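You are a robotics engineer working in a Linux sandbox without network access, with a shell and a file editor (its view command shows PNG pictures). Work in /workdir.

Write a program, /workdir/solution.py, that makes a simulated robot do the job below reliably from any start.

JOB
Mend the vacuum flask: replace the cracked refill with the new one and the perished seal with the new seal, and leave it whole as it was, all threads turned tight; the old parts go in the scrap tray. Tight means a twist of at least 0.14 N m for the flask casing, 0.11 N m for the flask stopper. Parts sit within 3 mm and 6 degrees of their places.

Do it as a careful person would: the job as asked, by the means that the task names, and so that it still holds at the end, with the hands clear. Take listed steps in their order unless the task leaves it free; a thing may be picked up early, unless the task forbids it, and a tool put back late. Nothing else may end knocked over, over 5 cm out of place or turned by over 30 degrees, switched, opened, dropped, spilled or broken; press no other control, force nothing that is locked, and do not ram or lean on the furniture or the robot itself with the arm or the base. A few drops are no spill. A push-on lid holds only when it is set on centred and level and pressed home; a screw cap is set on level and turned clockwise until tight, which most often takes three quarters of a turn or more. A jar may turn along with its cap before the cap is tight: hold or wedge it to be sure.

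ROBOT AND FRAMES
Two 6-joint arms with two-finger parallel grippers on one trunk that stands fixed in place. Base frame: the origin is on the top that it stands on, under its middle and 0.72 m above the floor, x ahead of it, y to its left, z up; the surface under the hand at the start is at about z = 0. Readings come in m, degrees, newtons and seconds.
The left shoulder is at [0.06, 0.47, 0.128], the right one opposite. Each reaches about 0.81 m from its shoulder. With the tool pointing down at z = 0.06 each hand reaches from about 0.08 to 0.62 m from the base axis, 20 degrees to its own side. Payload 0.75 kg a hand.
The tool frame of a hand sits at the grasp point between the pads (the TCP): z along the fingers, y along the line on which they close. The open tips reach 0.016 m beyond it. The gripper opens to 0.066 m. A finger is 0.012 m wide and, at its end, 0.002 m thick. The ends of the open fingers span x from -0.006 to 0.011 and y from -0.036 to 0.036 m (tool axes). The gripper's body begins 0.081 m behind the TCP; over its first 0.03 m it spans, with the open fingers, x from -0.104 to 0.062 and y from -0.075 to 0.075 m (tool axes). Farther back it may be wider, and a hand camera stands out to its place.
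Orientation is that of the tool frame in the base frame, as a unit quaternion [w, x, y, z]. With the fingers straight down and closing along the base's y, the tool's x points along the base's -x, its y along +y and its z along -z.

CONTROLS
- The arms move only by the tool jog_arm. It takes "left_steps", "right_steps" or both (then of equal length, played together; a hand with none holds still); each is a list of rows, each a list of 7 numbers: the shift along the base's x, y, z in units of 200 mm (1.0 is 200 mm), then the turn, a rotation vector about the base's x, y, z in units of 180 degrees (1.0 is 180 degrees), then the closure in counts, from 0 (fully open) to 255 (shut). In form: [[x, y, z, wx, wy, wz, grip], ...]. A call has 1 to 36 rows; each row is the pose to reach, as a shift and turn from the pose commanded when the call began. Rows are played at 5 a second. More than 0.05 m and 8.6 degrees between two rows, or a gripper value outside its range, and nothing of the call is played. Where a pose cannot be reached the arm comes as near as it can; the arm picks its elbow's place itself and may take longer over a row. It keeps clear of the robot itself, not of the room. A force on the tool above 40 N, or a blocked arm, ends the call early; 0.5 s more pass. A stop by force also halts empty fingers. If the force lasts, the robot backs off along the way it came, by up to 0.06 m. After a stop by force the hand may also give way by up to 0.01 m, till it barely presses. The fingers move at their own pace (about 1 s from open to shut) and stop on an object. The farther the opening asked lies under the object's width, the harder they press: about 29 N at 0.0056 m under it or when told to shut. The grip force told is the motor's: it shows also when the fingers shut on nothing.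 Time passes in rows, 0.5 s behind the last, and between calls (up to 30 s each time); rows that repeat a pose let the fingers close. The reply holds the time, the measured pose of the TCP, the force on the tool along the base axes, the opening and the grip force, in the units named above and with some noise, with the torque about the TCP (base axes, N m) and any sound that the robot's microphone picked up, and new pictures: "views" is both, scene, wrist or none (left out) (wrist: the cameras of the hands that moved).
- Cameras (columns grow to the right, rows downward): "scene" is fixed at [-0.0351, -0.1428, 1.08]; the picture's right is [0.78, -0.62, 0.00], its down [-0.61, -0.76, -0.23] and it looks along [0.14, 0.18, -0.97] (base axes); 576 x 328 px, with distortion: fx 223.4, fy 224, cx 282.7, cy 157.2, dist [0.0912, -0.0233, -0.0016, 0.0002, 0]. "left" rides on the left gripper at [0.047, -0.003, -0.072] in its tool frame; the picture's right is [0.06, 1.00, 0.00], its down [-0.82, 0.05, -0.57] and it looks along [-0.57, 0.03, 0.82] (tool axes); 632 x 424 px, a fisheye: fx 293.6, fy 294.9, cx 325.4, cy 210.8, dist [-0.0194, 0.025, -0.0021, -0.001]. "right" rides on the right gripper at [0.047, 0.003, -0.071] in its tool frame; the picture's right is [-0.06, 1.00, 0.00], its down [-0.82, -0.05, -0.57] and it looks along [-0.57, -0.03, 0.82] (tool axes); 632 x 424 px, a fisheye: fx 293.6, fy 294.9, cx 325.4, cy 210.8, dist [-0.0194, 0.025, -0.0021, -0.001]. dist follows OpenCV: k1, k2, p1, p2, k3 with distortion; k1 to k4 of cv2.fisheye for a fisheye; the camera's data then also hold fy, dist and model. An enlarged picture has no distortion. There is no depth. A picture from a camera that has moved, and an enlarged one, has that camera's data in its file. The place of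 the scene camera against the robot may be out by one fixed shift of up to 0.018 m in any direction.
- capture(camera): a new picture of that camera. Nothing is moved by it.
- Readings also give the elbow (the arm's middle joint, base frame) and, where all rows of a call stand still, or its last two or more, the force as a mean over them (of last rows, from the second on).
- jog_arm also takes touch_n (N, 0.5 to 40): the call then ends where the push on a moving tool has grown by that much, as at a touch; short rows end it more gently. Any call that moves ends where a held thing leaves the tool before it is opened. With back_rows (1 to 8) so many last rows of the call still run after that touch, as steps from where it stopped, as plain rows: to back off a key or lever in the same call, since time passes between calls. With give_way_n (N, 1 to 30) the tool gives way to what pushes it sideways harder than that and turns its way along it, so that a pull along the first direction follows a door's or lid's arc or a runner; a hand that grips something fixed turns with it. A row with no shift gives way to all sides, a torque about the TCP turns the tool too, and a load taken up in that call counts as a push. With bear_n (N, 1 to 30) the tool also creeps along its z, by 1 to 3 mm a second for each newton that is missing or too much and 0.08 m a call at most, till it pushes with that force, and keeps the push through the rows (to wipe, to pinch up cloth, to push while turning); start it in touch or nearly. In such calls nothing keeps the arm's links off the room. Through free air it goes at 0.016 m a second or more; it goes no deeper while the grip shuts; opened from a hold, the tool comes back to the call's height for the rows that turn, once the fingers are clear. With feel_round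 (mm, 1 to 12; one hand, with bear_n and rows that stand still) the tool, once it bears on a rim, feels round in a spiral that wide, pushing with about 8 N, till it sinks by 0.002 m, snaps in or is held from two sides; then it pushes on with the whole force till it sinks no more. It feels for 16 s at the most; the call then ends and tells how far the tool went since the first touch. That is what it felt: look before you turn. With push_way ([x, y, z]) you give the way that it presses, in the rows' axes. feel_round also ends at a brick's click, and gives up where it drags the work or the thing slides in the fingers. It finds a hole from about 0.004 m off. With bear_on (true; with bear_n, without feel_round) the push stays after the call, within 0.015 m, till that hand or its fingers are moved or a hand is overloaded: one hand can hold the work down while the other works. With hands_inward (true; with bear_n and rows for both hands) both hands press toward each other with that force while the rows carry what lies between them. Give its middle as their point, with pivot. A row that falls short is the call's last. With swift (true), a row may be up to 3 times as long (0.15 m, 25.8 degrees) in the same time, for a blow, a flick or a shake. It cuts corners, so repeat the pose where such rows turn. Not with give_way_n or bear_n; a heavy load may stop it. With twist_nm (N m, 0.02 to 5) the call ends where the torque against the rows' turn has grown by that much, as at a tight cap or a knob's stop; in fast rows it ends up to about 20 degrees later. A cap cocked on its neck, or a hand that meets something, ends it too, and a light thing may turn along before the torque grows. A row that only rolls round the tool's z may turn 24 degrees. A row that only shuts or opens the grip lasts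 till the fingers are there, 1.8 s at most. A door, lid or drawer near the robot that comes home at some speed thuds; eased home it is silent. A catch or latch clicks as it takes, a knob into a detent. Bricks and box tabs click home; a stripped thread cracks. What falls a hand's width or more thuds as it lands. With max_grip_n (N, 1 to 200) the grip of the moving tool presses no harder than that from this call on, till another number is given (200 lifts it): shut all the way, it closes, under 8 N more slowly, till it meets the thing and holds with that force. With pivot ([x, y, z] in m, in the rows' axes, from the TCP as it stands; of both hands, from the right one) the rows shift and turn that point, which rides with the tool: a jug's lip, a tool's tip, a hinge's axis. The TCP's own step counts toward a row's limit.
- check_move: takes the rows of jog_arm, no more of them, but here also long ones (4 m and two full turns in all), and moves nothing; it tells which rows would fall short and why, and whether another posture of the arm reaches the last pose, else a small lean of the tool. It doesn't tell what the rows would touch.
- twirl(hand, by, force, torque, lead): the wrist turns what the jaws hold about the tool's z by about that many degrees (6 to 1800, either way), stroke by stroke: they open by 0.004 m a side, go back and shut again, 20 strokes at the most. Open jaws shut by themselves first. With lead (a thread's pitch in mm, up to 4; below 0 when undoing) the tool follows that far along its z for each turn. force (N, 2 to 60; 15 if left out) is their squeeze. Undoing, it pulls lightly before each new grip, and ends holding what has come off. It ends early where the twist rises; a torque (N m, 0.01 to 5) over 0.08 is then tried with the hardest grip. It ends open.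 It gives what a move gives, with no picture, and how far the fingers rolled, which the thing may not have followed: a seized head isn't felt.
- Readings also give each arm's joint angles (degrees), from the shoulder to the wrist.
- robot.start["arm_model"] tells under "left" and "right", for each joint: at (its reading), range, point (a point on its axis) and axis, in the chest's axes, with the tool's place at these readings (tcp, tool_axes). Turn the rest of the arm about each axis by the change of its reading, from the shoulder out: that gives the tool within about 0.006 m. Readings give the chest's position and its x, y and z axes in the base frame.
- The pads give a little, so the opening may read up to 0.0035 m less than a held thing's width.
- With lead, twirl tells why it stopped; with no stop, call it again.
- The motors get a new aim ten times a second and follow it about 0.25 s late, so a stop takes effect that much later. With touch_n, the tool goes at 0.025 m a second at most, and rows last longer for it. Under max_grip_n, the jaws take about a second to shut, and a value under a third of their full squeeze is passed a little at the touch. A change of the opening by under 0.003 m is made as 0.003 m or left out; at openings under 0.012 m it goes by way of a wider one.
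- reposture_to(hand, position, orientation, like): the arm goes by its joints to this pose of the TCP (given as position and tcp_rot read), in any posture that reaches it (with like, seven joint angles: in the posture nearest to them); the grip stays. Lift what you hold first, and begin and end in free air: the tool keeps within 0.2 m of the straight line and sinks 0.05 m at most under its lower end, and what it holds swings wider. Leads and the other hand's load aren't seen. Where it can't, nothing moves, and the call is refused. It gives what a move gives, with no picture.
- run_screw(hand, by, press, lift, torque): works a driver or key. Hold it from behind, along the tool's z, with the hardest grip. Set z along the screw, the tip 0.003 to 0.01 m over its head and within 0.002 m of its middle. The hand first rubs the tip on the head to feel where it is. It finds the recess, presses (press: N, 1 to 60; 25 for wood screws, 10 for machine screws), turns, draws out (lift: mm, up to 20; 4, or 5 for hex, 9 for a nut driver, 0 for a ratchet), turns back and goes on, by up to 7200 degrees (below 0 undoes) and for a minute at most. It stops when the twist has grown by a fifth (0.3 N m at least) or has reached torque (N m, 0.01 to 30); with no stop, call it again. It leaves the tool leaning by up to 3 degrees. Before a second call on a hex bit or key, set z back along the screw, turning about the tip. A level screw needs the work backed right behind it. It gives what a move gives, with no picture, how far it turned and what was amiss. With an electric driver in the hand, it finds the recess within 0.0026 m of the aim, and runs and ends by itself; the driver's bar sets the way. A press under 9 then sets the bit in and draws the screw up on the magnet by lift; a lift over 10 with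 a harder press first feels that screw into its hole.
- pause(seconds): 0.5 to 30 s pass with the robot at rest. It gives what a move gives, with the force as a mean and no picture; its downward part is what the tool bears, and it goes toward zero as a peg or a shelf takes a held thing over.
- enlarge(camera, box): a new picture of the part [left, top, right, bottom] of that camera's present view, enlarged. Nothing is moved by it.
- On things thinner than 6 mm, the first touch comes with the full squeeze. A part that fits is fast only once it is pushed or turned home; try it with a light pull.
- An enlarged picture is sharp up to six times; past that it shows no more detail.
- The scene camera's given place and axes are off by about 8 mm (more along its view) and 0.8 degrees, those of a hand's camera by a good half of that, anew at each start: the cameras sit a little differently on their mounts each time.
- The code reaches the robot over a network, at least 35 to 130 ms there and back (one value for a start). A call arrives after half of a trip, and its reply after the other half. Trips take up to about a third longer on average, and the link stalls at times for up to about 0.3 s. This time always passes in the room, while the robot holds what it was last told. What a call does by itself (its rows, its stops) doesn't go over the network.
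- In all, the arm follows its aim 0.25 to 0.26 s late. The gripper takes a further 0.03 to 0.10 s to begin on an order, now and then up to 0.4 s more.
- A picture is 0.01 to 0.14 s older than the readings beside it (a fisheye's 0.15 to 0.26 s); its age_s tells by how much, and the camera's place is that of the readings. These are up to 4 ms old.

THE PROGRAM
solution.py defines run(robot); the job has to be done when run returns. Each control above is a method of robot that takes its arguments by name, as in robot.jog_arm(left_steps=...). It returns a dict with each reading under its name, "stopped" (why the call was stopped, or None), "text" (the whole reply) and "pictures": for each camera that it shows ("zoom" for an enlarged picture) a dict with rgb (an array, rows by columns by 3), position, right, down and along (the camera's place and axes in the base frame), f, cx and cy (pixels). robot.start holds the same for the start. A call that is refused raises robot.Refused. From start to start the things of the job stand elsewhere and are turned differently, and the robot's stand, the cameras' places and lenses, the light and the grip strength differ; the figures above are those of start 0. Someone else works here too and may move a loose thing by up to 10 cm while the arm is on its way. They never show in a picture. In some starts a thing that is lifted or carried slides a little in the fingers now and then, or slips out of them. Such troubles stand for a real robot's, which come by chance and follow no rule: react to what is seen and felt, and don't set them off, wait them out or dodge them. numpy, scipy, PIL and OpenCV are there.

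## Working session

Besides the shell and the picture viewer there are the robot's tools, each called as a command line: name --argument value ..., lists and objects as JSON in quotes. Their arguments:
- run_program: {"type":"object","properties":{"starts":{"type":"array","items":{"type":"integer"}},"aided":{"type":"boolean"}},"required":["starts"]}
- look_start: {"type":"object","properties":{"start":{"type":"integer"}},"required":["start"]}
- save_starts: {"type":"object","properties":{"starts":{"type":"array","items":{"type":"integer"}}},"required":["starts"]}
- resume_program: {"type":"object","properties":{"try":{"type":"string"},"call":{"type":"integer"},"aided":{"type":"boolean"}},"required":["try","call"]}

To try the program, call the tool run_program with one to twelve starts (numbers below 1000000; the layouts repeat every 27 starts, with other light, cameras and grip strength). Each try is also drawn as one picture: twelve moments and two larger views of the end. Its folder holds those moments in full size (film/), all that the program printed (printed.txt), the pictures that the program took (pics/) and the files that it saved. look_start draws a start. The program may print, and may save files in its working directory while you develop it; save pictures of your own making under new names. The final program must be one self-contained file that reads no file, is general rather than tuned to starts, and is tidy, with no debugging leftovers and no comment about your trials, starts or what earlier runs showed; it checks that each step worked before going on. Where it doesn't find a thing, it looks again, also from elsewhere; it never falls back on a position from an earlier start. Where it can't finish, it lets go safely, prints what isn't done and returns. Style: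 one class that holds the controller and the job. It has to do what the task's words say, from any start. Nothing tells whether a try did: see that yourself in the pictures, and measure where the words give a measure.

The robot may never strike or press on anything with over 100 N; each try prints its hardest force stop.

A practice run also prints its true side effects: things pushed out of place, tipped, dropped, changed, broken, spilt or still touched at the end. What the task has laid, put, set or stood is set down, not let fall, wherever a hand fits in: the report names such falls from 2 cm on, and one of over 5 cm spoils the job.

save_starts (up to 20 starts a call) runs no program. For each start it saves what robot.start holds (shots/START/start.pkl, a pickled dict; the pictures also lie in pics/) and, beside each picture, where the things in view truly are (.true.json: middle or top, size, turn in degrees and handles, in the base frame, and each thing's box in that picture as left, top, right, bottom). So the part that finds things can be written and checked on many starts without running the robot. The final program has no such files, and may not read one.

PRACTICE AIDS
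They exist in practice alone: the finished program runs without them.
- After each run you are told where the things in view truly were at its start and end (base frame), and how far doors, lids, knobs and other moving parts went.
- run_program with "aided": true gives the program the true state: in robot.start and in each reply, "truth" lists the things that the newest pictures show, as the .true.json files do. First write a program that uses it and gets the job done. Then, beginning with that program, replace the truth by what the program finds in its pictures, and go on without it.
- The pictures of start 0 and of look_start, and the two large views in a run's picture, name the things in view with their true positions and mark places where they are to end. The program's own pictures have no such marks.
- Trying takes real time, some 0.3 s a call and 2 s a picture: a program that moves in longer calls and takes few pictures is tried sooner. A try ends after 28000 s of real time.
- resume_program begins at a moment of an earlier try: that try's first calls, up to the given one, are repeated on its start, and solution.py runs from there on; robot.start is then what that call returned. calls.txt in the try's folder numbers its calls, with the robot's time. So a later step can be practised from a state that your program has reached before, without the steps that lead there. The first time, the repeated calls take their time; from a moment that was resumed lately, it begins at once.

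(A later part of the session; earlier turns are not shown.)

```bash
cd /workdir; cat src/b_parts.py src/f_plan.py
```

```text
# ---- The parts ----


def round_part(profile, rims, flanks=(), marks=(), grip=0.0, squeeze=200, wall=0.0):
    """A turned part, measured from the middle of its base.

    profile: its outer (radius, height) from the base up; rims: (radius, height) of its visible edges;
    flanks: (radius, from, to) of its straight sides; marks: (tone, height, ring, other ring), where
    the first ring of radii has more of that tone than the other one when it is seen from above.
    It is taken at the height grip: across its body or, as a seal stays round so, by its wall to that depth.
    """
    radius = max(radius for radius, _ in profile)
    return Record(profile=profile, rims=rims, flanks=flanks, marks=marks, radius=radius, height=profile[-1][1],
                  grip=grip, squeeze=squeeze, aside=np.array([0, 0.0155 * bool(wall), wall]),
                  gape=0.022 if wall else WIDEST, stand_back=0.03 if profile[-1][0] > 0.03 else 0.0,
                  widths=(0.0015, 0.014) if wall else (2 * radius - 0.005, 2 * radius + 0.002))


def ring_seal(colour):
    marks = [(colour, 0.012, (0.013, 0.019), other) for other in ((0, 0.009), (0.023, 0.03))]
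    return round_part([(0.0205, 0), (0.0205, 0.012)], [(0.0205, 0), (0.0203, 0.0118), (0.0115, 0.012)],
                      marks=marks, grip=0.012, squeeze=15, wall=0.006)


NEW_SEAL, OLD_SEAL = ring_seal("pale"), ring_seal("brown")
REFILL = round_part(
    [(0.0235, 0), (0.0235, 0.116), (0.0145, 0.131), (0.0145, 0.1405), (0.0155, 0.141), (0.0155, 0.145)],
    [(0.0233, 0.005), (0.0233, 0.1155), (0.0156, 0.1443), (0.0122, 0.144)], [(0.0232, 0.005, 0.113)],
    [("light", 0.145, (0.012, 0.016), (0, 0.01)), ("light", 0.145, (0.018, 0.03), (0, 0.01))], grip=0.09, squeeze=20)
# The casing keeps its stopper and its cup on throughout.
CASING = round_part(
    [(0.031, 0), (0.031, 0.179)],
    [(0.031, 0.0003), (0.031, 0.07), (0.031, 0.1), (0.031, 0.131), (0.0307, 0.1787)], [(0.031, 0.001, 0.176)],
    [("red", 0.006, (0, 0.031), (0.045, 0.06)), ("pale", 0.179, (0, 0.03), (0.04, 0.055))], grip=0.111)

# The flask at each stage: whole, without its casing, without the seal as well, and its foot alone.
FLASK = round_part(
    [(0.031, 0), (0.031, 0.203)],
    [(0.0312, 0.0005), (0.031, 0.024), (0.031, 0.094), (0.031, 0.124), (0.031, 0.155), (0.0307, 0.2027)],
    [(0.0312, 0.001, 0.023), (0.031, 0.025, 0.2)],
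    [("red", 0.03, (0, 0.031), (0.045, 0.06)), ("pale", 0.203, (0, 0.03), (0.04, 0.055))], grip=0.135)
BODY = [(0.031, 0), (0.031, 0.024), (0.0265, 0.0245), (0.0265, 0.036), (0.0235, 0.0365), (0.0235, 0.128),
        (0.0145, 0.143)]
SEALED = round_part(
    BODY + [(0.0145, 0.149), (0.0205, 0.1495), (0.0205, 0.161)],
    [(0.0306, 0.024), (0.0235, 0.1275), (0.0205, 0.149), (0.0203, 0.1608), (0.0115, 0.161)], [(0.0235, 0.04, 0.126)],
    [("light", 0.161, ring, (0, 0.01)) for ring in ((0.013, 0.019), (0.022, 0.03))], grip=0.161, wall=0.005)
UNSEALED = round_part(
    BODY + [(0.0145, 0.1525), (0.0155, 0.153), (0.0155, 0.157)],
    [(0.0233, 0.1275), (0.0156, 0.1563), (0.0122, 0.156)], [(0.0232, 0.04, 0.125)],
    [("light", 0.157, ring, (0, 0.01)) for ring in ((0.012, 0.016), (0.018, 0.03))], grip=0.157, wall=0.005)
FOOT = round_part(
    [(0.029, 0), (0.031, 0.002), (0.031, 0.024), (0.0269, 0.0245), (0.0269, 0.036)],
    [(0.029, 0.0002), (0.0306, 0.024), (0.0261, 0.0357), (0.0245, 0.036)],
    [(0.0311, 0.003, 0.022), (0.0269, 0.025, 0.034)], [("light", 0.024, (0.04, 0.055), (0, 0.029))], grip=0.01)
# Heights over the base of the foot.
SOCKET_FLOOR, CASING_SEAT, THREAD_START, SEAL_SEAT = 0.012, 0.024, 0.03, 0.149

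# Each thing's name and shape, and the shape that the flask has with it.
THINGS = [("flask", FLASK, None), ("casing", CASING, FLASK), ("new refill", REFILL, UNSEALED),
          ("new seal", NEW_SEAL, SEALED), ("cracked refill", REFILL, UNSEALED), ("perished seal", OLD_SEAL, SEALED)]
TRAY_SIZE, TRAY_RIM, TRAY_FLOOR = np.array([0.23, 0.15]), 0.03, 0.004

# ---- The room ----

MAP_CORNER, MAP_CELL, MAP_SHAPE = np.array([-0.35, -0.65]), 0.0025, (380, 520)
CLUTTER_HEIGHT, SAFE_HEIGHT = 0.27, 0.32
# Where the left hand looks from (x, y, bearing, dip); the right hand's stations mirror these.
STATIONS = [(0.14, 0.11, -90, 72), (0.14, 0.15, -90, 90), (0.05, 0.24, -20, 95), (0.14, 0.27, -90, 90),
            (0.28, 0.22, 0, 88), (0.22, 0.4, -90, 90)]
MORE_STATIONS = [(0.1, 0.33, -60, 90), (0.2, 0.13, -40, 90), (0.3, 0.35, -130, 90), (0.12, 0.2, -130, 85)]

# ---- The job ----

HOVER, LIFTED = 0.015, 0.29
ANY_DIP = (90, 75, 60, 50)
MOVING_RISK = 0.7
# How the holder takes a part of the flask from the side: it comes in by points that lie so far back and up.
SIDE_WAY = ((0.075, 0.035), (0.045, 0.006), (-0.004, 0.0))
FOOT_HOLD = Record(shape=FOOT, base=0.0, height=0.013, dip=30)
REFILL_HOLD = Record(shape=REFILL, base=SOCKET_FLOOR, height=0.08, dip=10)
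# How far beside the tray's long axis the old parts are laid: the first choice, then the others.
REFILL_LINES, SEAL_LINES = (0.02, 0.008), (-0.035, -0.026, -0.045)
# Degrees that the casing turns with each grip; the twists (N m) at which it is tight, and surely home.
STROKE, TIGHT, HOME_TWIST = 70, 0.14, 0.38

    # ---- Planning ----

    def risk(self, hand, points, axes, **options):
        """The risk of poses: that of their least clearance, and more for awkward postures."""
        joints = self.solve(hand, points, axes)
        near_limit = np.maximum(1 - np.minimum(joints - JOINT_LOW, JOINT_HIGH - joints).min(-1) / 0.1, 0)
        straight_wrist = np.maximum(1 - np.abs(joints[..., 4]) / 0.26, 0)
        behind_post = (points[..., 0] < 0) & (points[..., 1] * SHOULDER[hand.side][1] < 0)
        risk = risk_of(self.clearance(hand, joints, **options)) + near_limit ** 2 + 10 * straight_wrist ** 2
        return np.nan_to_num(risk + 100 * behind_post, nan=1e6)

    @staticmethod
    def way_in(thing, axes):
        """The places of the pinch for a first look at a standing thing, for a close one, and for the grip."""
        shape = thing.shape
        grip = thing.place + UP * shape.grip + axes @ shape.aside
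        over = grip + UP * (shape.height - shape.grip + shape.aside[2] + HOVER)
        return over + 0.015 * UP + shape.stand_back * np.cross(UP, axes[..., 1]), over, grip

    def plan_pick(self, hand, thing, dips=(90,), ignore=(), others=None):
        """The attitude in which the hand best looks at a thing from above and takes it, with its risk."""
        offsets, slopes = np.array([(offset, dip) for dip in dips for offset in
                                    (range(-180, 180, 10) if dip == 90 else range(-30, 31, 10))]).T
        bearings = bearing_of(thing.place - SHOULDER[hand.side]) + offsets + 180 * (slopes > 90)
        axes = attitude(bearings, slopes)
        risks = self.risk(hand, np.stack(self.way_in(thing, axes)), axes, ignore=[thing, *ignore], others=others).max(0)
        best = np.argmin(risks + 4e-4 * np.abs(offsets) + 0.01 * (90 - slopes))
        return Record(axes=axes[best], dip=slopes[best], risk=risks[best] + 0.01 * (max(dips) - slopes[best]))

    def reach_of(self, hand, points):
        return apart(points, SHOULDER[hand.side])

    def free_spots(self, thing):
        """Places on the table where a thing can stand."""
        spots, radius = map_points()[::6, ::6].reshape(-1, 3), thing.shape.radius
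        room = np.minimum(on_map(self.off_table, spots), self.room_at(spots + 0.005 * UP, [thing]))
        return spots[(room > radius + 0.025) & (spots[:, 0] > -0.06)]

    def poses_at_work(self, spot, bearing):
        """Per hand, the places of the pinch and the attitudes that the work on a spot takes."""
        holds = [(spot + UP * (hold.height + up) - toward(bearing) * back, attitude(bearing, hold.dip))
                 for hold in (FOOT_HOLD, REFILL_HOLD) for back, up in SIDE_WAY[::-1]]
        spot = np.broadcast_to(spot, holds[0][0].shape)
        turns = [(spot + UP * height, attitude(bearing + 180 + way * STROKE / 2))
                 for height, way in ((FLASK.grip, -1), (FLASK.grip, 1), (FLASK.grip, 0), (LIFTED, 0))]
        return [(hand, *map(np.array, zip(*poses))) for hand, poses in ((self.holder, holds), (self.worker, turns))]

    def waiting(self):
        """The parts that are yet to go on the foot, in their order."""
        shape, parts = self.flask.shape, [self.refill, self.seal, self.casing]
        if self.refitting:
            return parts[[stage is shape for stage in (FOOT, UNSEALED, SEALED, FLASK)].index(True):]
        return parts if shape is not FLASK or self.casing.standing else parts[:2]

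    def waiting_risks(self, work):
        """By name, for the parts that wait on the table: the risk that they are in the way or hard to take."""
        holder, worker = (self.balls(hand, self.solve(hand, points, axes))
                          for hand, points, axes in self.poses_at_work(work.spot, work.bearing))
        reserved, risks, gone = np.vstack([*holder, *worker]), {}, []
        for thing in self.waiting():
            if thing.standing:
                gaps = gap_to_cylinder(reserved[:, :3], thing.place, thing.shape.radius, thing.shape.height)
                plan = self.plan_pick(self.worker, thing, ignore=gone, others=holder[0])
                risks[thing.name] = plan.risk + risk_of((gaps - reserved[:, 3]).min())
                gone.append(thing)
        return risks

    def hindrance(self):
        return sum(self.waiting_risks(self.work).values())

    def choose_work_spot(self):
        """Where to work on the flask, and from which bearing the holder comes. With a bare refill it stays put."""
        start, spots = self.flask.place.copy(), self.free_spots(self.flask)
        in_reach = (self.reach_of(self.worker, spots) < 0.45) & (self.reach_of(self.holder, spots) < 0.76)
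        spots = np.vstack([start, spots[in_reach & (self.flask.shape is FLASK or self.flask.shape is FOOT)]])
        offsets = np.arange(-52.5, 53, 7.5)
        bearings = bearing_of(spots - SHOULDER[self.holder.side])[:, None] + offsets
        poses = self.poses_at_work(spots[:, None], bearings)
        cleared, as_it_is = (sum(self.risk(*pose, ignore=ignore, others=[]).max(0) for pose in poses)
                             for ignore in (self.things, [self.flask]))
        carrying = np.r_[0, 0.4 * MOVING_RISK + 0.3 * np.linalg.norm(spots[1:] - start, axis=1)]
        cleared += carrying[:, None] + 0.004 * np.abs(offsets)
        least = np.minimum(as_it_is + carrying[:, None] + 0.004 * np.abs(offsets), cleared + MOVING_RISK)
        best = Record(risk=np.inf)
        for k in np.argsort(least.min(1))[:250]:
            if least[k].min() >= best.risk:
                break
            work = Record(spot=spots[k], bearing=bearings[k, least[k].argmin()], risk=cleared[k, least[k].argmin()])
            self.flask.place[:] = work.spot
            risks = self.waiting_risks(work)
            work.risk += sum(min(risks[thing.name], self.moving_risk(thing)) for thing in self.waiting())
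            best = min(best, work, key=lambda choice: choice.risk)
        self.flask.place[:] = start
        return best

    def moving_risk(self, thing):
        return MOVING_RISK + self.plan_pick(self.worker, thing, ANY_DIP, others=[]).risk

    def choose_spot(self, hand, near, rate, good=0.0):
        """A free spot for the load: near, and of little risk for the hand and by a rating that is good at best."""
        thing, dip = hand.load.thing, self.load_dip(hand)
        spots, before = self.free_spots(thing), (thing.place.copy(), thing.standing)
        spots = spots[self.reach_of(hand, spots) < (0.55 if dip == 90 else 0.7)]
        best, thing.standing = Record(risk=np.inf), True
        for spot in spots[np.argsort(apart(spots, near))][:700]:
            carrying = 2 * apart(spot, near)
            if best.risk < good + carrying:
                break
            thing.place[:] = spot
            plan = self.plan_pick(hand, thing, [dip])
            plan.risk, plan.spot = plan.risk + carrying, spot
            if plan.risk + good < best.risk:
                plan.risk += rate()
                best = min(best, plan, key=lambda choice: choice.risk)
        thing.place[:], thing.standing = before
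        self.require(best.risk < good + 30, f"there is no room to set the {thing.name} down")
        return best

    def plan_tray(self, aside, turn, dip):
        """The holder's best attitude over a spot so far beside the tray's long axis, about so far turned from it."""
        spot = self.tray.place + aside * toward(self.tray.bearing + 90) + TRAY_FLOOR * UP
        offsets = np.array([0, 8, -8, 16, -16] * 2)
        axes = attitude(self.tray.bearing + turn + offsets + np.repeat([0, 180], 5), dip)
        risks = self.risk(self.holder, spot + 0.05 * UP + np.zeros((10, 3)), axes, others=[]) + 0.01 * np.abs(offsets)
        return Record(spot=spot, axes=axes[risks.argmin()], risk=risks.min())
```

```bash
cd /workdir; ls; ls runs 2>/dev/null | tail -5; cat dev/lg.py; cat dev/ws.py; sed -n 205,218p src/e_ctrl.py
```

```text
dev
layouts.pkl
look.sh
mont.py
out.txt
pics
runs
shots
solution.py
src
src_v1
src_v10
src_v2
src_v3
src_v4
src_v5
src_v6
src_v7
src_v8
src_v9
start0
t1.py
t10.py
t2.py
t3.py
t4.py
t5.py
t6.py
t7.py
t8.py
t9.py
tools_sum.py
v
076_start452
076_start453
076_start454
076_start455
077_start447
import pickle,glob,sys,numpy as np
from scipy.spatial.transform import Rotation as R
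L=pickle.load(open(glob.glob(f'/workdir/runs/{sys.argv[1]}/log.pkl')[0],'rb'))['log']; a,b=map(int,sys.argv[2:4]); both=len(sys.argv)>4
for n,c,kw,r in L:
    if not a<=n<=b or c=='enlarge': continue
    side=[k[:-6] for k in kw if k.endswith('_steps')]
    if not side: print(n,c); continue
    s=side[0]; rows=kw[s+'_steps']
    def st(s): return f"{s[0]} p{np.round(np.array(r[s+'_position'])*1000,1)} o{r[s+'_opening']} g{r[s+'_grip_force']} F{r[s+'_ft_force']} T{r[s+'_wrist_torque']}"
    print(n,len(rows),np.round(np.array(rows[-1][:3])*200,1),round(np.linalg.norm(rows[-1][3:6])*180,1),rows[-1][6],st(s),'|'+st('left' if s=='right' else 'right')[:26] if both else '',(r['stopped'] or '')[:50])
from off import *
import glob,sys
def state(run,name='look_around'):
    d=pickle.load(open(glob.glob(f'/workdir/runs/{run}/state_{name}.pkl')[0],'rb'))
    s=FlaskMender.__new__(FlaskMender); vars(s).update(d)
    SH=dict(FLASK=FLASK,CASING=CASING,REFILL=REFILL,NEW_SEAL=NEW_SEAL,OLD_SEAL=OLD_SEAL,SEALED=SEALED,UNSEALED=UNSEALED,FOOT=FOOT)
    for h in s.hands:
        h.errors=s.belief[h.slots[0]:h.slots[-1]+1]
        if h.load: h.load.shape=SH[h.load.shape.key]
    for t in s.things: t.place=s.belief[t.slots[0]:t.slots[-1]+1]; t.shape=SH[t.shape.key]
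    s.q={h.side:s.solve(h,np.array([0.22,0.4*(1 if h.side=='left' else -1),SAFE_HEIGHT]),attitude(-90*(1 if h.side=='left' else -1))) for h in s.hands}
    s.joints=lambda h:s.q[h.side]; s.random=np.random.default_rng(0)
    return s
def draw(s,marks=()):
    im=np.zeros(MAP_SHAPE+(3,),np.uint8); im[s.off_table>0]=(90,60,40); im[s.bare]=(200,150,100); im[s.clutter==0]=(0,0,200)
    pts=map_points(); im[np.abs(gap_to_tray(s.tray,pts))<0.003]=0; im[apart(pts,SHAFT_FOOT)<POST_RADIUS]=60
    for sh in SHOULDER.values(): im[apart(pts,sh)<0.105]=60
    for t in s.things:
        if t.standing: im[apart(pts,t.place)<t.shape.radius]=255
    for m in marks: im[np.abs(apart(pts,m)-0.03)<0.002]=(0,255,0)
    return im[::-1,::-1].copy()
if __name__=='__main__':
    ims=[]
    for run in sys.argv[1:]:
        s=state(run); w=s.choose_work_spot(); print(run,mm(w.spot),w.bearing.round(),round(w.risk,2)); ims.append(draw(s,[w.spot]))
        spots=s.free_spots(s.flask); spots=spots[(spots[:,0]>0.08)&(s.reach_of(s.worker, spots) < 0.55) & (s.reach_of(s.holder, spots) < 0.8)]
        offsets=np.arange(-52.5,53,7.5); bearings=bearing_of(spots - SHOULDER[s.holder.side])[:, None] + offsets
        rs=[s.risk(*pose,ignore=s.things,others=[]) for pose in s.poses_at_work(spots[:,None],bearings)]
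        tot=rs[0].max(0)+rs[1].max(0)
        for k in np.argsort(tot.min(1))[:4]:
            j=tot[k].argmin(); print('  ',mm(spots[k]),offsets[j],rs[0][:,k,j].round(1),rs[1][:,k,j].round(1))
    cv2.imwrite('/workdir/v/m.png',np.hstack(ims))
def recolour(s,view):
    points = map_points()[s.bare][::7]; points = points[in_sight(view, points)]
    view.table_colour = usual_colour([view], points[np.argsort(apart(points, view.eye))[:1500]])
                                   (elbow, SHOULDER[hand.side], [0, 0.2, 0.4, 0.6])):
            middles.append(start[..., None, :] + (end - start)[..., None, :] * np.array(shares)[:, None])
        middles = np.concatenate(middles, -2) + hand.errors[6:9]
        radii = np.r_[local[:, 3], [0.04] * 5, [0.055] * 4]
        return np.concatenate([middles, np.broadcast_to(radii[:, None], middles.shape[:-1] + (1,))], -1)

    def room_at(self, points, ignore=(), clutter=True):
        """The distance of points from the post, the tray, the job's things and whatever else stands there."""
        gaps = [gap_to_cylinder(points, SHAFT_FOOT, POST_RADIUS, POST_HEIGHT),
                np.linalg.norm(np.cross(points - SHAFT_FOOT, SHAFT_WAY), axis=-1) - SHAFT_RADIUS]
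        gaps += [gap_to_cylinder(points, thing.place, thing.shape.radius, thing.place[2] + thing.shape.height)
                 for thing in self.things if thing.standing and thing.name not in [other.name for other in ignore]]
        if self.tray is not None:
            gaps.append(gap_to_prism(gap_to_tray(self.tray, points), points, TRAY_RIM))
```

```bash
cd /workdir; cat src/g_skills.py | sed -n 1,350p
```

```text
    # ---- Handling ----

    def hold(self, hand, thing, base, axis=UP, shape=None, square=False):
        """Notes that the hand carries a part whose base is there; the pads square up one that hangs between them."""
        shape, (point, axes) = shape or thing.shape, self.pose(hand)
        base, axis = (base - point) @ axes, axis @ axes
        if square and not shape.aside.any():
            base, axis = base * [1, 0, 1], unit(axis * [1, 0, 1])
        end = min(shape.radius, shape.height / 2)
        middles = base + np.outer(np.linspace(end, shape.height - end, 5), axis) + PINCH
        hand.load = Record(thing=thing, shape=shape, base=base, axis=axis,
                           balls=np.column_stack([middles, [shape.radius] * 5]))

    def check_load(self, hand):
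        """Makes sure that the load is still there, and sees whether it has slid or swung in the fingers."""
        shape = hand.load.shape
        self.require(self.feels(hand, shape), f"the {hand.load.thing.name} has slipped from the fingers")
        if not self.sight_load(hand, hand, shape.height if shape is REFILL else shape.grip):
            self.sight_slid_load(hand)

    @staticmethod
    def load_dip(hand):
        """How far the fingers dip when the load is upright."""
        dip = np.degrees(np.arctan2(-hand.load.axis[2], -hand.load.axis[0]))
        return 90 if abs(dip - 90) < 12 else dip

    def feels(self, hand, shape):
        """Whether the fingers are shut on something as wide as this part."""
        return hand.closure == SHUT and shape.widths[0] < self.opening(hand) < shape.widths[1]

    def carries(self, hand, thing):
        return hand.load is not None and hand.load.thing is thing

    def held_foot(self):
        return self.load_pose(self.holder)[0]

    def upright(self, hand, base, axes):
        """The hand's pose, in about this attitude, that has the load upright with its base at a place."""
        axes = turned(np.cross(axes @ hand.load.axis, UP)) @ axes
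        return base - axes @ hand.load.base, axes

    def at_work(self, roll=0):
        """The worker's attitude over the work spot, clear of the holder."""
        return attitude(self.work.bearing + 180 + roll)

    def park(self, hand, may_ask=True):
        """Takes the hand back to its own side; true if it had to move."""
        mirror = 1 if hand.side == "left" else -1
        point = np.array([0.22, 0.4 * mirror, SAFE_HEIGHT])
        away = np.linalg.norm(self.pose(hand)[0] - point) > 0.03
        if away:
            self.travel(hand, point, attitude(-90 * mirror), may_ask)
        return away

    def make_way_for(self, hand):
        """Parks the other hand unless that is at work on something; true if it has moved."""
        other = self.other(hand)
        return not other.load and other.closure == OPEN and self.park(other, may_ask=False)

    def find(self, hand, thing, axes=None, dips=ANY_DIP):
        """Brings the hand over a standing thing and measures its place; one that is not there is searched for."""
        for _ in range(3):
            if thing.standing:
                facing = self.plan_pick(hand, thing, dips).axes if axes is None else axes
                self.travel(hand, self.way_in(thing, facing)[0], facing)
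                if self.measure(hand, thing):
                    return
            self.search(hand, thing)
            if thing.lying:
                self.pick_fallen(hand, thing)
                self.put_aside(hand)
        raise RuntimeError(f"the {thing.name} can't be made out")

    def reach_round(self, hand, thing, axes):
        """Takes the open fingers from over a thing that was just found down to where they grip it."""
        self.travel(hand, self.way_in(thing, axes)[0], axes)
        self.settle(hand, self.way_in(thing, axes)[1], axes, 0.0015)
        self.require(self.measure(hand, thing), f"the {thing.name} is no longer in its place")
        self.grip(hand, thing.shape.gape)
        self.settle(hand, self.way_in(thing, axes)[1], axes)
        self.go_straight(hand, self.way_in(thing, axes)[2], axes, step=0.01 if thing.shape.aside.any() else 0.02)

    def lift(self, hand, thing, base, axis=UP):
        """Shuts the fingers on a thing whose base is there and lifts it a little."""
        self.grip(hand, 0, thing.shape.squeeze)
        self.require(self.feels(hand, thing.shape), f"the fingers missed the {thing.name}")
        self.hold(hand, thing, base, axis, square=True)
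        thing.standing, thing.lying = False, None
        self.rise(hand, self.pose(hand)[0][2] + 0.02)

    def pick(self, hand, thing, dips=(90,)):
        """Takes a standing thing that was just found."""
        plan = self.plan_pick(hand, thing, dips)
        self.require(plan.risk < 6, f"there is no room to take the {thing.name}")
        self.reach_round(hand, thing, plan.axes)
        self.lift(hand, thing, thing.place)

    def pick_fallen(self, hand, thing):
        """Takes a part that lies on its side, with the fingers leaning toward its base so that it can be stood up."""
        shape, found = thing.shape, thing.lying
        dips = np.tile([120, 110, 100, 90], 2)
        alongs = np.repeat([shape.grip, 0.085], 4) - shape.height / 2
        grips = found.middle + np.outer(alongs, found.axis) - 0.007 * UP
        risks = self.risk(hand, grips, attitude(bearing_of(found.axis), dips)) + 0.01 * (120 - dips) - 10 * alongs
        best = risks.argmin()
        self.require(risks[best] < 12, f"there is no room to take the fallen {thing.name}")
        self.travel(hand, grips[best] + 0.1 * UP, attitude(bearing_of(found.axis), dips[best]))
        for height in (shape.radius + 0.02, 0):
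            ends = found.middle + np.outer([-0.5, 0.5], found.axis * shape.height)
            found = match_fallen(self.close_up(hand, ends, shape.radius + 0.015), shape, found.middle, found.axis)
            self.debug_fallen(thing, [found])
            self.require(found.share > 0.25, f"the fallen {thing.name} is no longer in its place")
            grip = found.middle + found.axis * alongs[best] - 0.007 * UP
            axes = attitude(bearing_of(found.axis), dips[best])
            self.settle(hand, grip + (shape.radius + 0.02) * UP, axes)
            self.go_straight(hand, grip + height * UP, axes)
        self.lift(hand, thing, found.middle - found.axis * shape.height / 2, found.axis)
        self.rise(hand, 0.1)

    def lift_off(self, hand):
        """Takes a load that is over the flask straight up till it is seen to be clear of it."""
        for _ in range(5):
            base = self.load_pose(hand)[0]
            short = self.flask.shape.height + 0.024 - base[2]
            if not self.flask.standing or apart(base, self.flask.place) > 0.03 or short < 0.008:
                return
            aim = self.flask.place + UP * (base[2] + short)
            self.go_straight(hand, *self.upright(hand, aim, self.pose(hand)[1]), 0.004)
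            self.check_load(hand)

    def withdraw(self, hand, height):
        """Takes open fingers up to a height; from round a wide part they first step aside, so as not to brush it."""
        point, axes = self.pose(hand)
        if any(thing.standing and thing.shape.stand_back and apart(point, thing.place) < 0.012
               and point[2] < thing.shape.height for thing in self.things):
            self.go_straight(hand, point + 0.024 * np.cross(UP, axes[:, 1]) + 0.008 * UP, axes, 0.004, 0.03)
        self.rise(hand, height)

    def let_go(self, hand, width=None):
        """Opens the fingers and takes them up clear of the load; a seal that clings to one is stripped off it."""
        shape, (base, axis), (point, axes) = hand.load.shape, self.load_pose(hand), self.pose(hand)
        clear = base[2] + shape.height * max(axis[2], 0) + 0.025 + 0.05 * np.hypot(*axis[:2])
        self.grip(hand, width or shape.gape)
        hand.load = None
        self.withdraw(hand, clear)
        for _ in range(3 if shape.aside.any() else 0):
            self.grip(hand, 0, shape.squeeze)
            if not self.feels(hand, shape):
                break
            self.debug_clings(hand)
            self.go_straight(hand, point + 0.004 * UP, axes)
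            self.grip(hand, shape.gape)
            self.push_down(hand, point - 0.007 * UP, axes, step=0.002)
            self.withdraw(hand, clear)
        self.grip(hand, WIDEST)

    def bring(self, hand, base, axes):
        """Carries the load till it hangs upright with its base at a place, and checks it there."""
        self.travel(hand, *self.upright(hand, base, axes))
        self.check_load(hand)
        self.require(self.load_pose(hand)[1][2] > 0.98, f"the {hand.load.thing.name} has swung in the fingers")

    def set_down(self, hand, plan):
        """Carries the load to the planned spot and stands it there."""
        thing = hand.load.thing
        self.bring(hand, plan.spot + 0.025 * UP, plan.axes)
        point, axes = self.upright(hand, plan.spot, plan.axes)
        for force in (4, 10):
            bears = self.push_down(hand, np.r_[point[:2], max(point[2] - 0.05, -0.002)], axes, force)
            if self.load_pose(hand)[0][2] < 0.008:
                break
        self.require(bears and self.feels(hand, hand.load.shape), f"the {thing.name} didn't meet the table")
        self.put(thing, self.load_pose(hand)[0] * [1, 1, 0], 0.003)
        self.let_go(hand)

    def put_aside(self, hand, good=0.0):
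        """Stands the load where it is out of the way and easily taken again."""
        self.lift_off(hand)
        self.set_down(hand, self.choose_spot(hand, self.load_pose(hand)[0], self.hindrance, good))

    def make_room(self, *things):
        """The worker moves those of the waiting parts that stand in the way of the work, or are hard to take."""
        hand = self.worker
        for thing in things:
            if not thing.standing:
                self.find(hand, thing)
            if self.waiting_risks(self.work)[thing.name] > self.moving_risk(thing):
                self.find(hand, thing)
                self.pick(hand, thing, ANY_DIP)
                self.put_aside(hand)

    def fetch(self, thing):
        """The worker takes a waiting part from straight above; one that stands or sits badly is moved first."""
        hand = self.worker
        self.take_hold(FOOT_HOLD, self.flask)
        if self.carries(hand, thing) and (self.load_dip(hand) != 90 or hand.load.base[2] > thing.shape.grip + 0.015):
            self.put_aside(hand)
        if self.carries(hand, thing):
            return
        self.find(hand, thing)
        if self.plan_pick(hand, thing).risk > self.plan_pick(hand, thing, ANY_DIP).risk + 2 * MOVING_RISK:
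            self.pick(hand, thing, ANY_DIP)
            self.put_aside(hand)
            self.find(hand, thing)
        if not self.holder.load:
            self.make_room(thing)
            self.take_hold(FOOT_HOLD, self.flask)
            self.find(hand, thing)
        self.require(self.holder.load, "the holder had to leave the flask")
        self.pick(hand, thing)

    def arrange(self):
        """Stands the flask where both hands can work on it, and the waiting parts out of their way."""
        hand, flask = self.worker, self.flask
        if hand.load:
            self.put_aside(hand)
        for thing in [part for part in self.waiting() if not part.standing] + [flask]:
            self.find(hand, thing)
        self.work = self.choose_work_spot()
        if apart(self.work.spot, flask.place) > 0.005:
            self.pick(hand, flask, ANY_DIP)
            flask.place[:] = self.work.spot
            self.set_down(hand, Record(**vars(self.plan_pick(hand, flask, [self.load_dip(hand)])), spot=self.work.spot))
        self.make_room(*self.waiting())
        self.find(hand, flask, self.at_work())
        self.require(apart(flask.place, self.work.spot) < 0.015, "the flask is not on the work spot")

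    def take_hold(self, hold, thing):
        """Has the holder grip a part of the flask, after the worker has seen to it that this stands well."""
        hand, flask = self.worker, self.flask
        if self.carries(self.holder, thing):
            return
        in_order = all(part.standing for part in self.waiting()) and not hand.load
        if in_order:
            self.find(hand, flask, self.at_work() if self.holder.load else None)
        if not in_order or apart(flask.place, self.work.spot) > 0.015:
            self.back_out()
            self.arrange()
        if flask.shape is not SEALED:
            self.park(hand)
        self.take_from_side(hold, thing)

    def take_from_side(self, hold, thing):
        """The holder looks at what stands on the work spot, comes in level and grips a part of it."""
        hand, flask, way = self.holder, self.flask, toward(self.work.bearing)
        axes = attitude(self.work.bearing, hold.dip)
        self.back_out()
        first, second, last = (UP * (hold.height + up) - back * way for back, up in SIDE_WAY)
        self.travel(hand, flask.place + first, axes)
        self.require(self.measure(hand, flask), "the flask is no longer in its place")
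        self.settle(hand, flask.place + second, axes, 0.0015)
        self.require(self.measure(hand, flask), "the flask is no longer in its place")
        self.go_straight(hand, flask.place + last, axes)
        self.grip(hand, 0, hold.shape.squeeze)
        self.require(self.feels(hand, hold.shape), f"the holder missed the {thing.name}")
        self.lean_down(hand)
        if flask.shape is FOOT:
            self.measure(hand, flask)
        self.hold(hand, thing, flask.place + UP * hold.base, shape=hold.shape)
        self.holder_rest = self.joints(hand)

    def back_out(self):
        """If the holder is at the flask, it opens and leaves the way it came."""
        hand = self.holder
        point, axes = self.pose(hand)
        if apart(point, self.flask.place) < 0.04 and point[2] < 0.16:
            self.grip(hand, WIDEST)
            hand.load = None
            self.go_straight(hand, point - 0.065 * toward(self.work.bearing) + 0.025 * UP, axes, 0.004, 0.03)

    def send_holder_off(self):
        """The holder leaves the flask for its own side, so that nothing is hidden by it or leans on it."""
        if self.work:
            self.back_out()
            self.make_way_for(self.worker)

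    def swing_back(self, way):
        """With the worker's fingers open round the casing, the holder rights the foot and the worker swings back."""
        hand, flask = self.worker, self.flask
        self.grip(hand, WIDEST)
        if apart(self.pose(hand)[0], flask.place) > 0.012 or self.pose(hand)[0][2] > FLASK.grip + 0.025:
            self.put(self.casing, flask.place + UP * (CASING_SEAT + self.casing_height() - self.closed_height), 0.002)
            self.casing.standing = False
            self.reach_round(hand, self.casing, self.at_work())
        if np.linalg.norm(self.pose(self.holder, self.holder_rest)[0] - self.pose(self.holder)[0]) > 0.0025:
            self.glide(self.holder, *self.pose(self.holder, self.holder_rest))
            self.lean_down(self.holder)
        self.settle(hand, self.casing_middle(), self.at_work(-way * STROKE / 2), 0.0015)

    def stroke(self, way, **options):
        """One turn of the worker's wrist on the casing: way 1 undoes it, -1 does it up; true if a twist ended it."""
        self.swing_back(way)
        twisted = self.roll(self.worker, way * STROKE, **options)
        self.require(self.feels(self.worker, CASING) and self.feels(self.holder, FOOT), "a hand has lost the flask")
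        return twisted

    def nip_up(self):
        """Turns the casing on in small steps; true once it stands against its stop."""
        hand, twists = self.worker, [0.0]
        self.swing_back(-1)
        while len(twists) < 32 and (len(twists) < 10 or max(twists[-3:]) > TIGHT):
            self.roll(hand, -2 if twists[-1] < HOME_TWIST else 0)
            twists.append(self.reading[hand.side + "_wrist_torque"][2])
            if np.mean(twists[-2:]) > HOME_TWIST - 0.02 or sum(twist > 1.6 * TIGHT for twist in twists) > 14:
                self.debug_twists(twists)
                self.roll(hand, 2)
                print(f"The casing is tight at {twists[-1]:.2f} N m.")
                return True
        self.debug_twists(twists)
        return False

    def lower_on_foot(self, seat, axes):
        """Lowers the worker's load from just over the held foot to its seat, steered by the holder's camera."""
        hand, name = self.worker, self.worker.load.thing.name
        for offset in (0, 0.001, -0.001, 0.002, -0.002):
            miss = offset * toward(self.work.bearing)
            for height in (0.052, 0.044):
                self.settle(hand, *self.upright(hand, self.held_foot() + miss + UP * height, axes))
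                self.require(self.sight_load(self.holder, hand, 0.045), f"the {name} can't be seen over the foot")
            self.push_down(hand, *self.upright(hand, self.held_foot() + miss + UP * (seat - 0.004), axes), force=6)
            if self.load_pose(hand)[0][2] - self.held_foot()[2] < seat + 0.0025:
                return
            self.rise(hand, self.pose(hand)[0][2] + 0.012)
        raise RuntimeError(f"the {name} doesn't go home on the foot")

    def press_top(self, width, force, roll=0):
        """Presses on top of the flask with the fingertips; tells how much higher than it should it stands then."""
        hand, top, axes = self.worker, self.flask.place + UP * self.flask.shape.height, self.at_work(roll)
        self.grip(hand, width)
        self.settle(hand, top + 0.01 * UP, axes)
        self.push_down(hand, top - 0.006 * UP, axes, force)
        proud = self.pose(hand)[0][2] - top[2]
        self.rise(hand, top[2] + max(proud, 0) + HOVER)
        self.grip(hand, WIDEST)
        return proud

    def place_tray(self, views, least, most):
        """Finds the tray in these views; its new place counts if that is between so far from the old one."""
        found = find_tray([self.place_view(view) for view in views], apart(map_points(), self.tray.place) < most)
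        if found.merit > 0.12 and apart(found.place, self.tray.place) >= least:
            found.bearing += 180 * round((self.tray.bearing - found.bearing) / 180)
            self.tray = found

    def lower_in_tray(self, plan):
        """The holder lowers its load onto a spot in the tray; true if it rests on the floor, else it is lifted again."""
        hand, load = self.holder, self.holder.load
        axis = plan.axes @ load.axis
        middle = plan.spot + UP * (load.shape.height / 2 * abs(axis[2]) + load.shape.radius * np.hypot(*axis[:2]))
        point = middle - axis * load.shape.height / 2 - plan.axes @ load.base
```

```bash
cd /workdir; cat src/g_skills.py | sed -n 351,690p
```

```text
        self.travel(hand, point + 0.05 * UP, plan.axes)
        self.settle(hand, point + 0.035 * UP, plan.axes, 0.002)
        for force in (4, 10):
            bears = self.push_down(hand, point - 0.012 * UP, plan.axes, force)
            self.require(self.feels(hand, load.shape), f"the {load.thing.name} has slipped from the fingers")
            if bears and self.pose(hand)[0][2] < point[2] + 0.012:
                return True
        self.rise(hand, point[2] + 0.06)
        self.check_load(hand)
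        return False

    def lay_in_tray(self, asides, turn):
        """The holder lays its load on the first of these lines along the tray that is free, and sees it lie there."""
        hand, load = self.holder, self.holder.load
        lean = 90 * (load.shape is REFILL)
        if any(self.lower_in_tray(self.plan_tray(aside * self.tray_side, turn, lean + self.load_dip(hand)))
               for aside in asides):
            load.thing.place[:] = self.pose(hand)[0] * [1, 1, 0]
            self.let_go(hand, min(load.shape.gape, 2 * load.shape.radius + 0.012))
        views = self.survey(hand, STATIONS[:4])
        self.place_tray(views, 0.035, 0.15)
        self.require(not hand.load and self.in_tray(load.thing, views), f"the {load.thing.name} is not in the tray")

    # ---- The job ----

    def look_around(self):
        for hand in self.hands:
            self.rise(hand, SAFE_HEIGHT - 0.02)
            self.find_own_fingers(hand)
            self.park(hand)
        for stations in (STATIONS, MORE_STATIONS):
            for hand in self.hands:
                self.overviews += self.survey(hand, stations)
                self.park(hand)
            self.take_stock()
            missing = [thing.name for thing in (self.flask, self.refill, self.seal) if not thing.standing]
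            missing += ["scrap tray"] * int(self.tray.merit < 0.1)
            if not missing:
                break
        self.require(not missing, "not found: " + ", ".join(missing))
        self.holder, self.worker = sorted(self.hands, key=lambda hand: self.reach_of(hand, self.tray.place))

    def grip_flask(self):
        self.arrange()
        self.take_from_side(FOOT_HOLD, self.flask)
        self.closed_height = self.casing_height()

    def pull_casing(self):
        """Tries whether light pulls lift the casing from the foot; the worker then carries it."""
        hand, holder, flask = self.worker, self.holder, self.flask
        if not self.feels(hand, CASING):
            self.swing_back(0)
            self.grip(hand, 0)
        point, axes = self.pose(hand)
        self.nudge(hand, UP * 0.02, step=0.004)
        height = self.casing_height()
        if height < self.closed_height + 0.01:
            self.nudge(hand, -UP * 0.02, step=0.004)
            return False
        # If it was the foot that slid up in the holder's fingers, a second pull shows that, and it is taken anew.
        self.nudge(hand, UP * 0.022, step=0.004)
        if self.casing_height(0.08) < height + 0.005 or not self.feels(holder, FOOT):
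            self.nudge(hand, -UP * 0.022, step=0.004)
            self.grip(holder, WIDEST)
            self.settle(holder, *self.pose(holder, self.holder_rest))
            self.push_down(hand, point - 0.01 * UP, axes)
            self.grip(holder, 0)
            self.lean_down(holder)
            return False
        self.hold(hand, self.casing, self.pose(hand)[0] - UP * (FLASK.grip - THREAD_START), square=True)
        flask.shape = SEALED
        self.put(flask, flask.place, 0.003)
        self.lean_down(holder)
        return True

    def unscrew_casing(self):
        """Turns the casing off stroke by stroke, till it can be lifted."""
        self.take_hold(FOOT_HOLD, self.flask)
        for _ in range(24):
            loose = self.casing_height() > self.closed_height + 0.004
            if loose and self.pull_casing():
                return
            self.stroke(1, twist_nm=0.35 if loose else 2.0)
        raise RuntimeError("the casing doesn't come off")

    def park_casing(self):
        hand = self.worker
        if self.flask.shape is FLASK:
            self.unscrew_casing()
        if self.carries(hand, self.casing):
            self.put_aside(hand, self.hindrance())
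        else:
            self.make_room(self.casing)

    def pull_old_seal(self):
        """The holder keeps the old refill down while the worker pulls the seal off its neck."""
        hand, flask = self.worker, self.flask
        if flask.shape is SEALED:
            self.take_hold(REFILL_HOLD, self.old_refill)
            axes = self.at_work()
            self.reach_round(hand, flask, axes)
            self.grip(hand, 0)
            self.require(self.feels(hand, OLD_SEAL), "the fingers missed the perished seal")
            point, (held, held_axes) = self.pose(hand)[0], self.pose(self.holder)
            for _ in range(14):
                self.glide(self.holder, held - 0.002 * UP, held_axes)
                self.glide(hand, point + 0.007 * UP, axes)
                pulled = (self.pose(hand)[0] - point - self.pose(self.holder)[0] + held)[2]
                if pulled > 0.0045:
                    break
            self.settle(self.holder, held, held_axes, 0.002)
            self.require(pulled > 0.0045, "the perished seal doesn't come off")
            self.hold(hand, self.old_seal, flask.place + UP * SEAL_SEAT + self.pose(hand)[0] - point)
            flask.shape = UNSEALED
        if hand.load:
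            self.pass_on(self.old_seal, ANY_DIP, 2 * MOVING_RISK)
        self.place_tray([view for view in self.overviews if view.hand is self.holder], 0, 0.03)
        self.tray_side = min((1, -1), key=lambda side: self.plan_tray(REFILL_LINES[0] * side, 0, 100).risk
                             + self.plan_tray(SEAL_LINES[0] * side, 90, 90).risk)

    def pass_on(self, thing, dips, at_most=np.inf):
        """The worker stands its load where the holder can take it at one of these dips, unless that costs more."""
        hand = self.worker
        self.lift_off(hand)
        self.set_down(hand, self.choose_spot(
            hand, self.flask.place, lambda: min(self.plan_pick(self.holder, thing, dips, others=[]).risk, at_most)))

    def take_for_scrap(self, thing, dips):
        """Gets an old part into the holder's hand from wherever it is; false if it turns up in the tray."""
        holder, worker = self.holder, self.worker
        if not holder.load and not worker.load:
            nearest = min(self.hands, key=lambda hand: self.reach_of(hand, thing.place))
            if not thing.standing:
                self.search(nearest, thing)
            if not (thing.standing or thing.lying):
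                return False
            if thing.lying:
                self.pick_fallen(nearest, thing)
            elif self.plan_pick(holder, thing, dips, others=[]).risk > 2 * MOVING_RISK:
                self.find(worker, thing)
                self.pick(worker, thing, ANY_DIP)
        if worker.load:
            self.pass_on(thing, dips)
        self.park(worker)
        if not holder.load:
            self.find(holder, thing, dips=dips)
            self.pick(holder, thing, dips)
        return True

    def scrap_old_refill(self):
        hand, flask = self.holder, self.flask
        if flask.shape is UNSEALED:
            self.take_hold(REFILL_HOLD, self.old_refill)
            flask.shape = FOOT
        if self.take_for_scrap(self.old_refill, (10, 30)):
            self.lift_off(hand)
            self.lay_in_tray(REFILL_LINES, 0)

    def scrap_old_seal(self):
        if self.take_for_scrap(self.old_seal, ANY_DIP):
            self.lay_in_tray(SEAL_LINES, 90)

    def fit_new_refill(self):
        hand, flask = self.worker, self.flask
        self.refitting = True
        if flask.shape is FOOT:
            self.fetch(self.refill)
            self.bring(hand, flask.place + UP * 0.075, self.at_work())
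            self.lower_on_foot(SOCKET_FLOOR, self.at_work())
            self.let_go(hand)
            flask.shape = UNSEALED
        self.confirm(self.refill, FOOT)

    def confirm(self, thing, without):
        """The worker makes sure that a part which it has just fitted is there, and measures the flask with it."""
        hand, flask = self.worker, self.flask
        self.put(flask, flask.place, 0.002)
        self.travel(hand, self.way_in(flask, self.at_work())[0], self.at_work())
        self.require(self.has_on(hand, thing, without), f"the {thing.name} is not on the flask")
        self.require(self.measure(hand, flask), f"the {thing.name} doesn't sit as it should")

    def lower_on_neck(self):
        """Sets the new seal on the refill's neck, which it looks at past the seal."""
        hand, flask, axes = self.worker, self.flask, self.at_work()
        for offset in ([0, 0, 0], [0, 0, 0], [0.0012, 0, 0], [-0.0012, 0, 0], [0, 0.0012, 0], [0, -0.0012, 0]):
            self.lift_off(hand)
            self.bring(hand, flask.place + UP * 0.183, axes)
            self.measure(hand, flask)
            self.go_straight(hand, *self.upright(hand, flask.place + offset + UP * 0.163, axes), step=0.01)
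            self.push_down(hand, *self.upright(hand, flask.place + offset + UP * SEAL_SEAT, axes), step=0.002)
            self.check_load(hand)
            base, axis = self.load_pose(hand)
            self.debug_neck(base, axis)
            if base[2] < SEAL_SEAT + 0.0073 and axis[2] > 0.99:
                return
        raise RuntimeError("the new seal doesn't go onto the neck")

    def fit_new_seal(self):
        hand, flask = self.worker, self.flask
        if flask.shape is UNSEALED:
            self.fetch(self.seal)
            self.lower_on_neck()
            self.let_go(hand)
            flask.shape = SEALED
        self.require(any(self.press_top(0.029, force, roll) < 0.0013 for force, roll in ((17, 0), (27, 30), (27, -30))),
                     "the new seal doesn't go home")
        self.confirm(self.seal, UNSEALED)

    def put_casing_on(self):
        hand, flask, axes = self.worker, self.flask, self.at_work(STROKE / 2)
        if flask.shape is FLASK:
            return
        self.fetch(self.casing)
        self.lift_off(hand)
        self.bring(hand, flask.place + UP * 0.185, axes)
        self.settle(hand, *self.upright(hand, flask.place + UP * 0.178, axes))
        self.require(not self.push_down(hand, *self.upright(hand, flask.place + UP * 0.14, axes), step=0.006),
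                     "the casing meets the seal")
        self.go_straight(hand, *self.upright(hand, flask.place + UP * 0.08, axes), 0.002)
        self.check_load(hand)
        self.lower_on_foot(THREAD_START, axes)
        self.nudge(hand, -0.003 * UP)
        self.roll(hand, -STROKE)
        self.put(flask, self.load_pose(hand)[0] * [1, 1, 0], 0.001)
        flask.shape, hand.load = FLASK, None

    def tighten_casing(self):
        """Turns the casing down till the twist rises, and then in small steps against its stop."""
        self.put_casing_on()
        self.take_hold(FOOT_HOLD, self.flask)
        tight = any(self.stroke(-1, twist_nm=0.2) and self.nip_up() for _ in range(30))
        self.require(tight, "the casing doesn't get tight")
        if self.casing_height() > self.closed_height + 0.0018:
            self.unscrew_casing()
            raise RuntimeError("the casing got tight before it was home")

    def finish(self):
        """Checks that the flask stands whole with its cup home, and takes the hands clear."""
        hand, flask = self.worker, self.flask
        self.grip(hand, WIDEST)
        self.withdraw(hand, FLASK.height + HOVER)
        self.put(flask, flask.place, 0.003)
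        self.find(hand, flask, self.at_work())
        self.require(self.press_top(0.03, 12) < 0.002, "the cup stands proud")
        self.back_out()
        self.put(flask, flask.place, 0.003)
        self.find(hand, flask, self.at_work())
        for hand in (self.worker, self.holder):
            self.park(hand)

    def has_on(self, hand, thing, without):
        """Looks whether a part is on the flask, or whether that has the given shape without it, and notes which."""
        flask = self.flask
        view = self.close_up(hand, flask.place + np.outer([0, thing.stage.height + 0.01], UP), 0.04)
        shares = [match(view, shape, flask.place, UP, loosely(0.004, 1.5)).share for shape in (thing.stage, without)]
        self.debug_stage(view, thing, shares)
        flask.shape = without if shares[1] > max(shares[0], 0.55) else thing.stage
        thing.place[:] = flask.place
        return flask.shape is thing.stage

    def recover(self):
        """After a step went wrong: takes empty hands up and clear, and notes what has left the fingers."""
        self.call("pause", seconds=1.0)
        for hand in self.hands:
            if hand.load and self.feels(hand, hand.load.shape):
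                continue
            lost, base = (hand.load.thing, self.load_pose(hand)[0]) if hand.load else (None, None)
            hand.load = None
            if hand is self.holder and self.work:
                self.back_out()
            self.grip(hand, WIDEST if self.opening(hand) > 0.03 else 0.022)
            self.withdraw(hand, FLASK.height + 0.03)
            self.grip(hand, WIDEST)
            if lost:
                print(f"The {lost.name} has left the {hand.side} hand.")
                over_flask = lost.stage and apart(base, self.flask.place) < 0.025
                if over_flask:
                    self.travel(hand, *self.lookout(hand))
                if not (over_flask and self.has_on(hand, lost, self.flask.shape)):
                    lost.place[:] = base * [1, 1, 0]
                    self.send_holder_off()

    def lookout(self, hand):
        """A pose from which the hand sees the whole flask, even with its casing loose."""
        if hand is self.worker:
            return self.flask.place + 0.25 * UP + 0.03 * toward(self.work.bearing), self.at_work()
        return self.flask.place + 0.14 * UP - 0.09 * toward(self.work.bearing), attitude(self.work.bearing, 45)

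    def set_loads_down(self):
        for hand in self.hands:
            if hand.load:
                self.put_aside(hand)

    def give_up(self):
        """Sets down what the hands carry, right below them if need be, and takes them clear."""
        if self.work:
            self.back_out()
        self.attempt(self.set_loads_down, 2)
        for hand in self.hands:
            if hand.load:
                point, axes = self.pose(hand)
                self.push_down(hand, point * [1, 1, 0], axes, step=0.006)
                self.let_go(hand)
        for hand in self.hands:
            self.park(hand)

    def attempt(self, step, tries=4):
        """Runs a step, and again after recovering if it fails; true once it has worked."""
        for _ in range(tries):
            try:
                if self.in_trouble:
                    self.recover()
                self.in_trouble = False
                step()
                return True
            except Exception as trouble:
                print(f"{step.__name__}: {trouble}")
                self.debug_trouble()
                self.in_trouble = True
        return False

    def mend(self):
        scrapping = [self.scrap_old_refill, self.scrap_old_seal]
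        steps = [self.look_around, self.grip_flask, self.unscrew_casing, self.park_casing, self.pull_old_seal,
                 *scrapping, self.fit_new_refill, self.fit_new_seal, self.put_casing_on, self.tighten_casing,
                 self.finish]
        for step in list(steps):
            if self.attempt(step):
                steps.remove(step)
                continue
            self.attempt(self.give_up, 2)
            # The flask can still be mended with an old part astray.
            if step not in scrapping or self.flask.shape is not FOOT:
                break
        print("Not done: " + ", ".join(step.__name__ for step in steps) if steps else "The flask is mended.")
```

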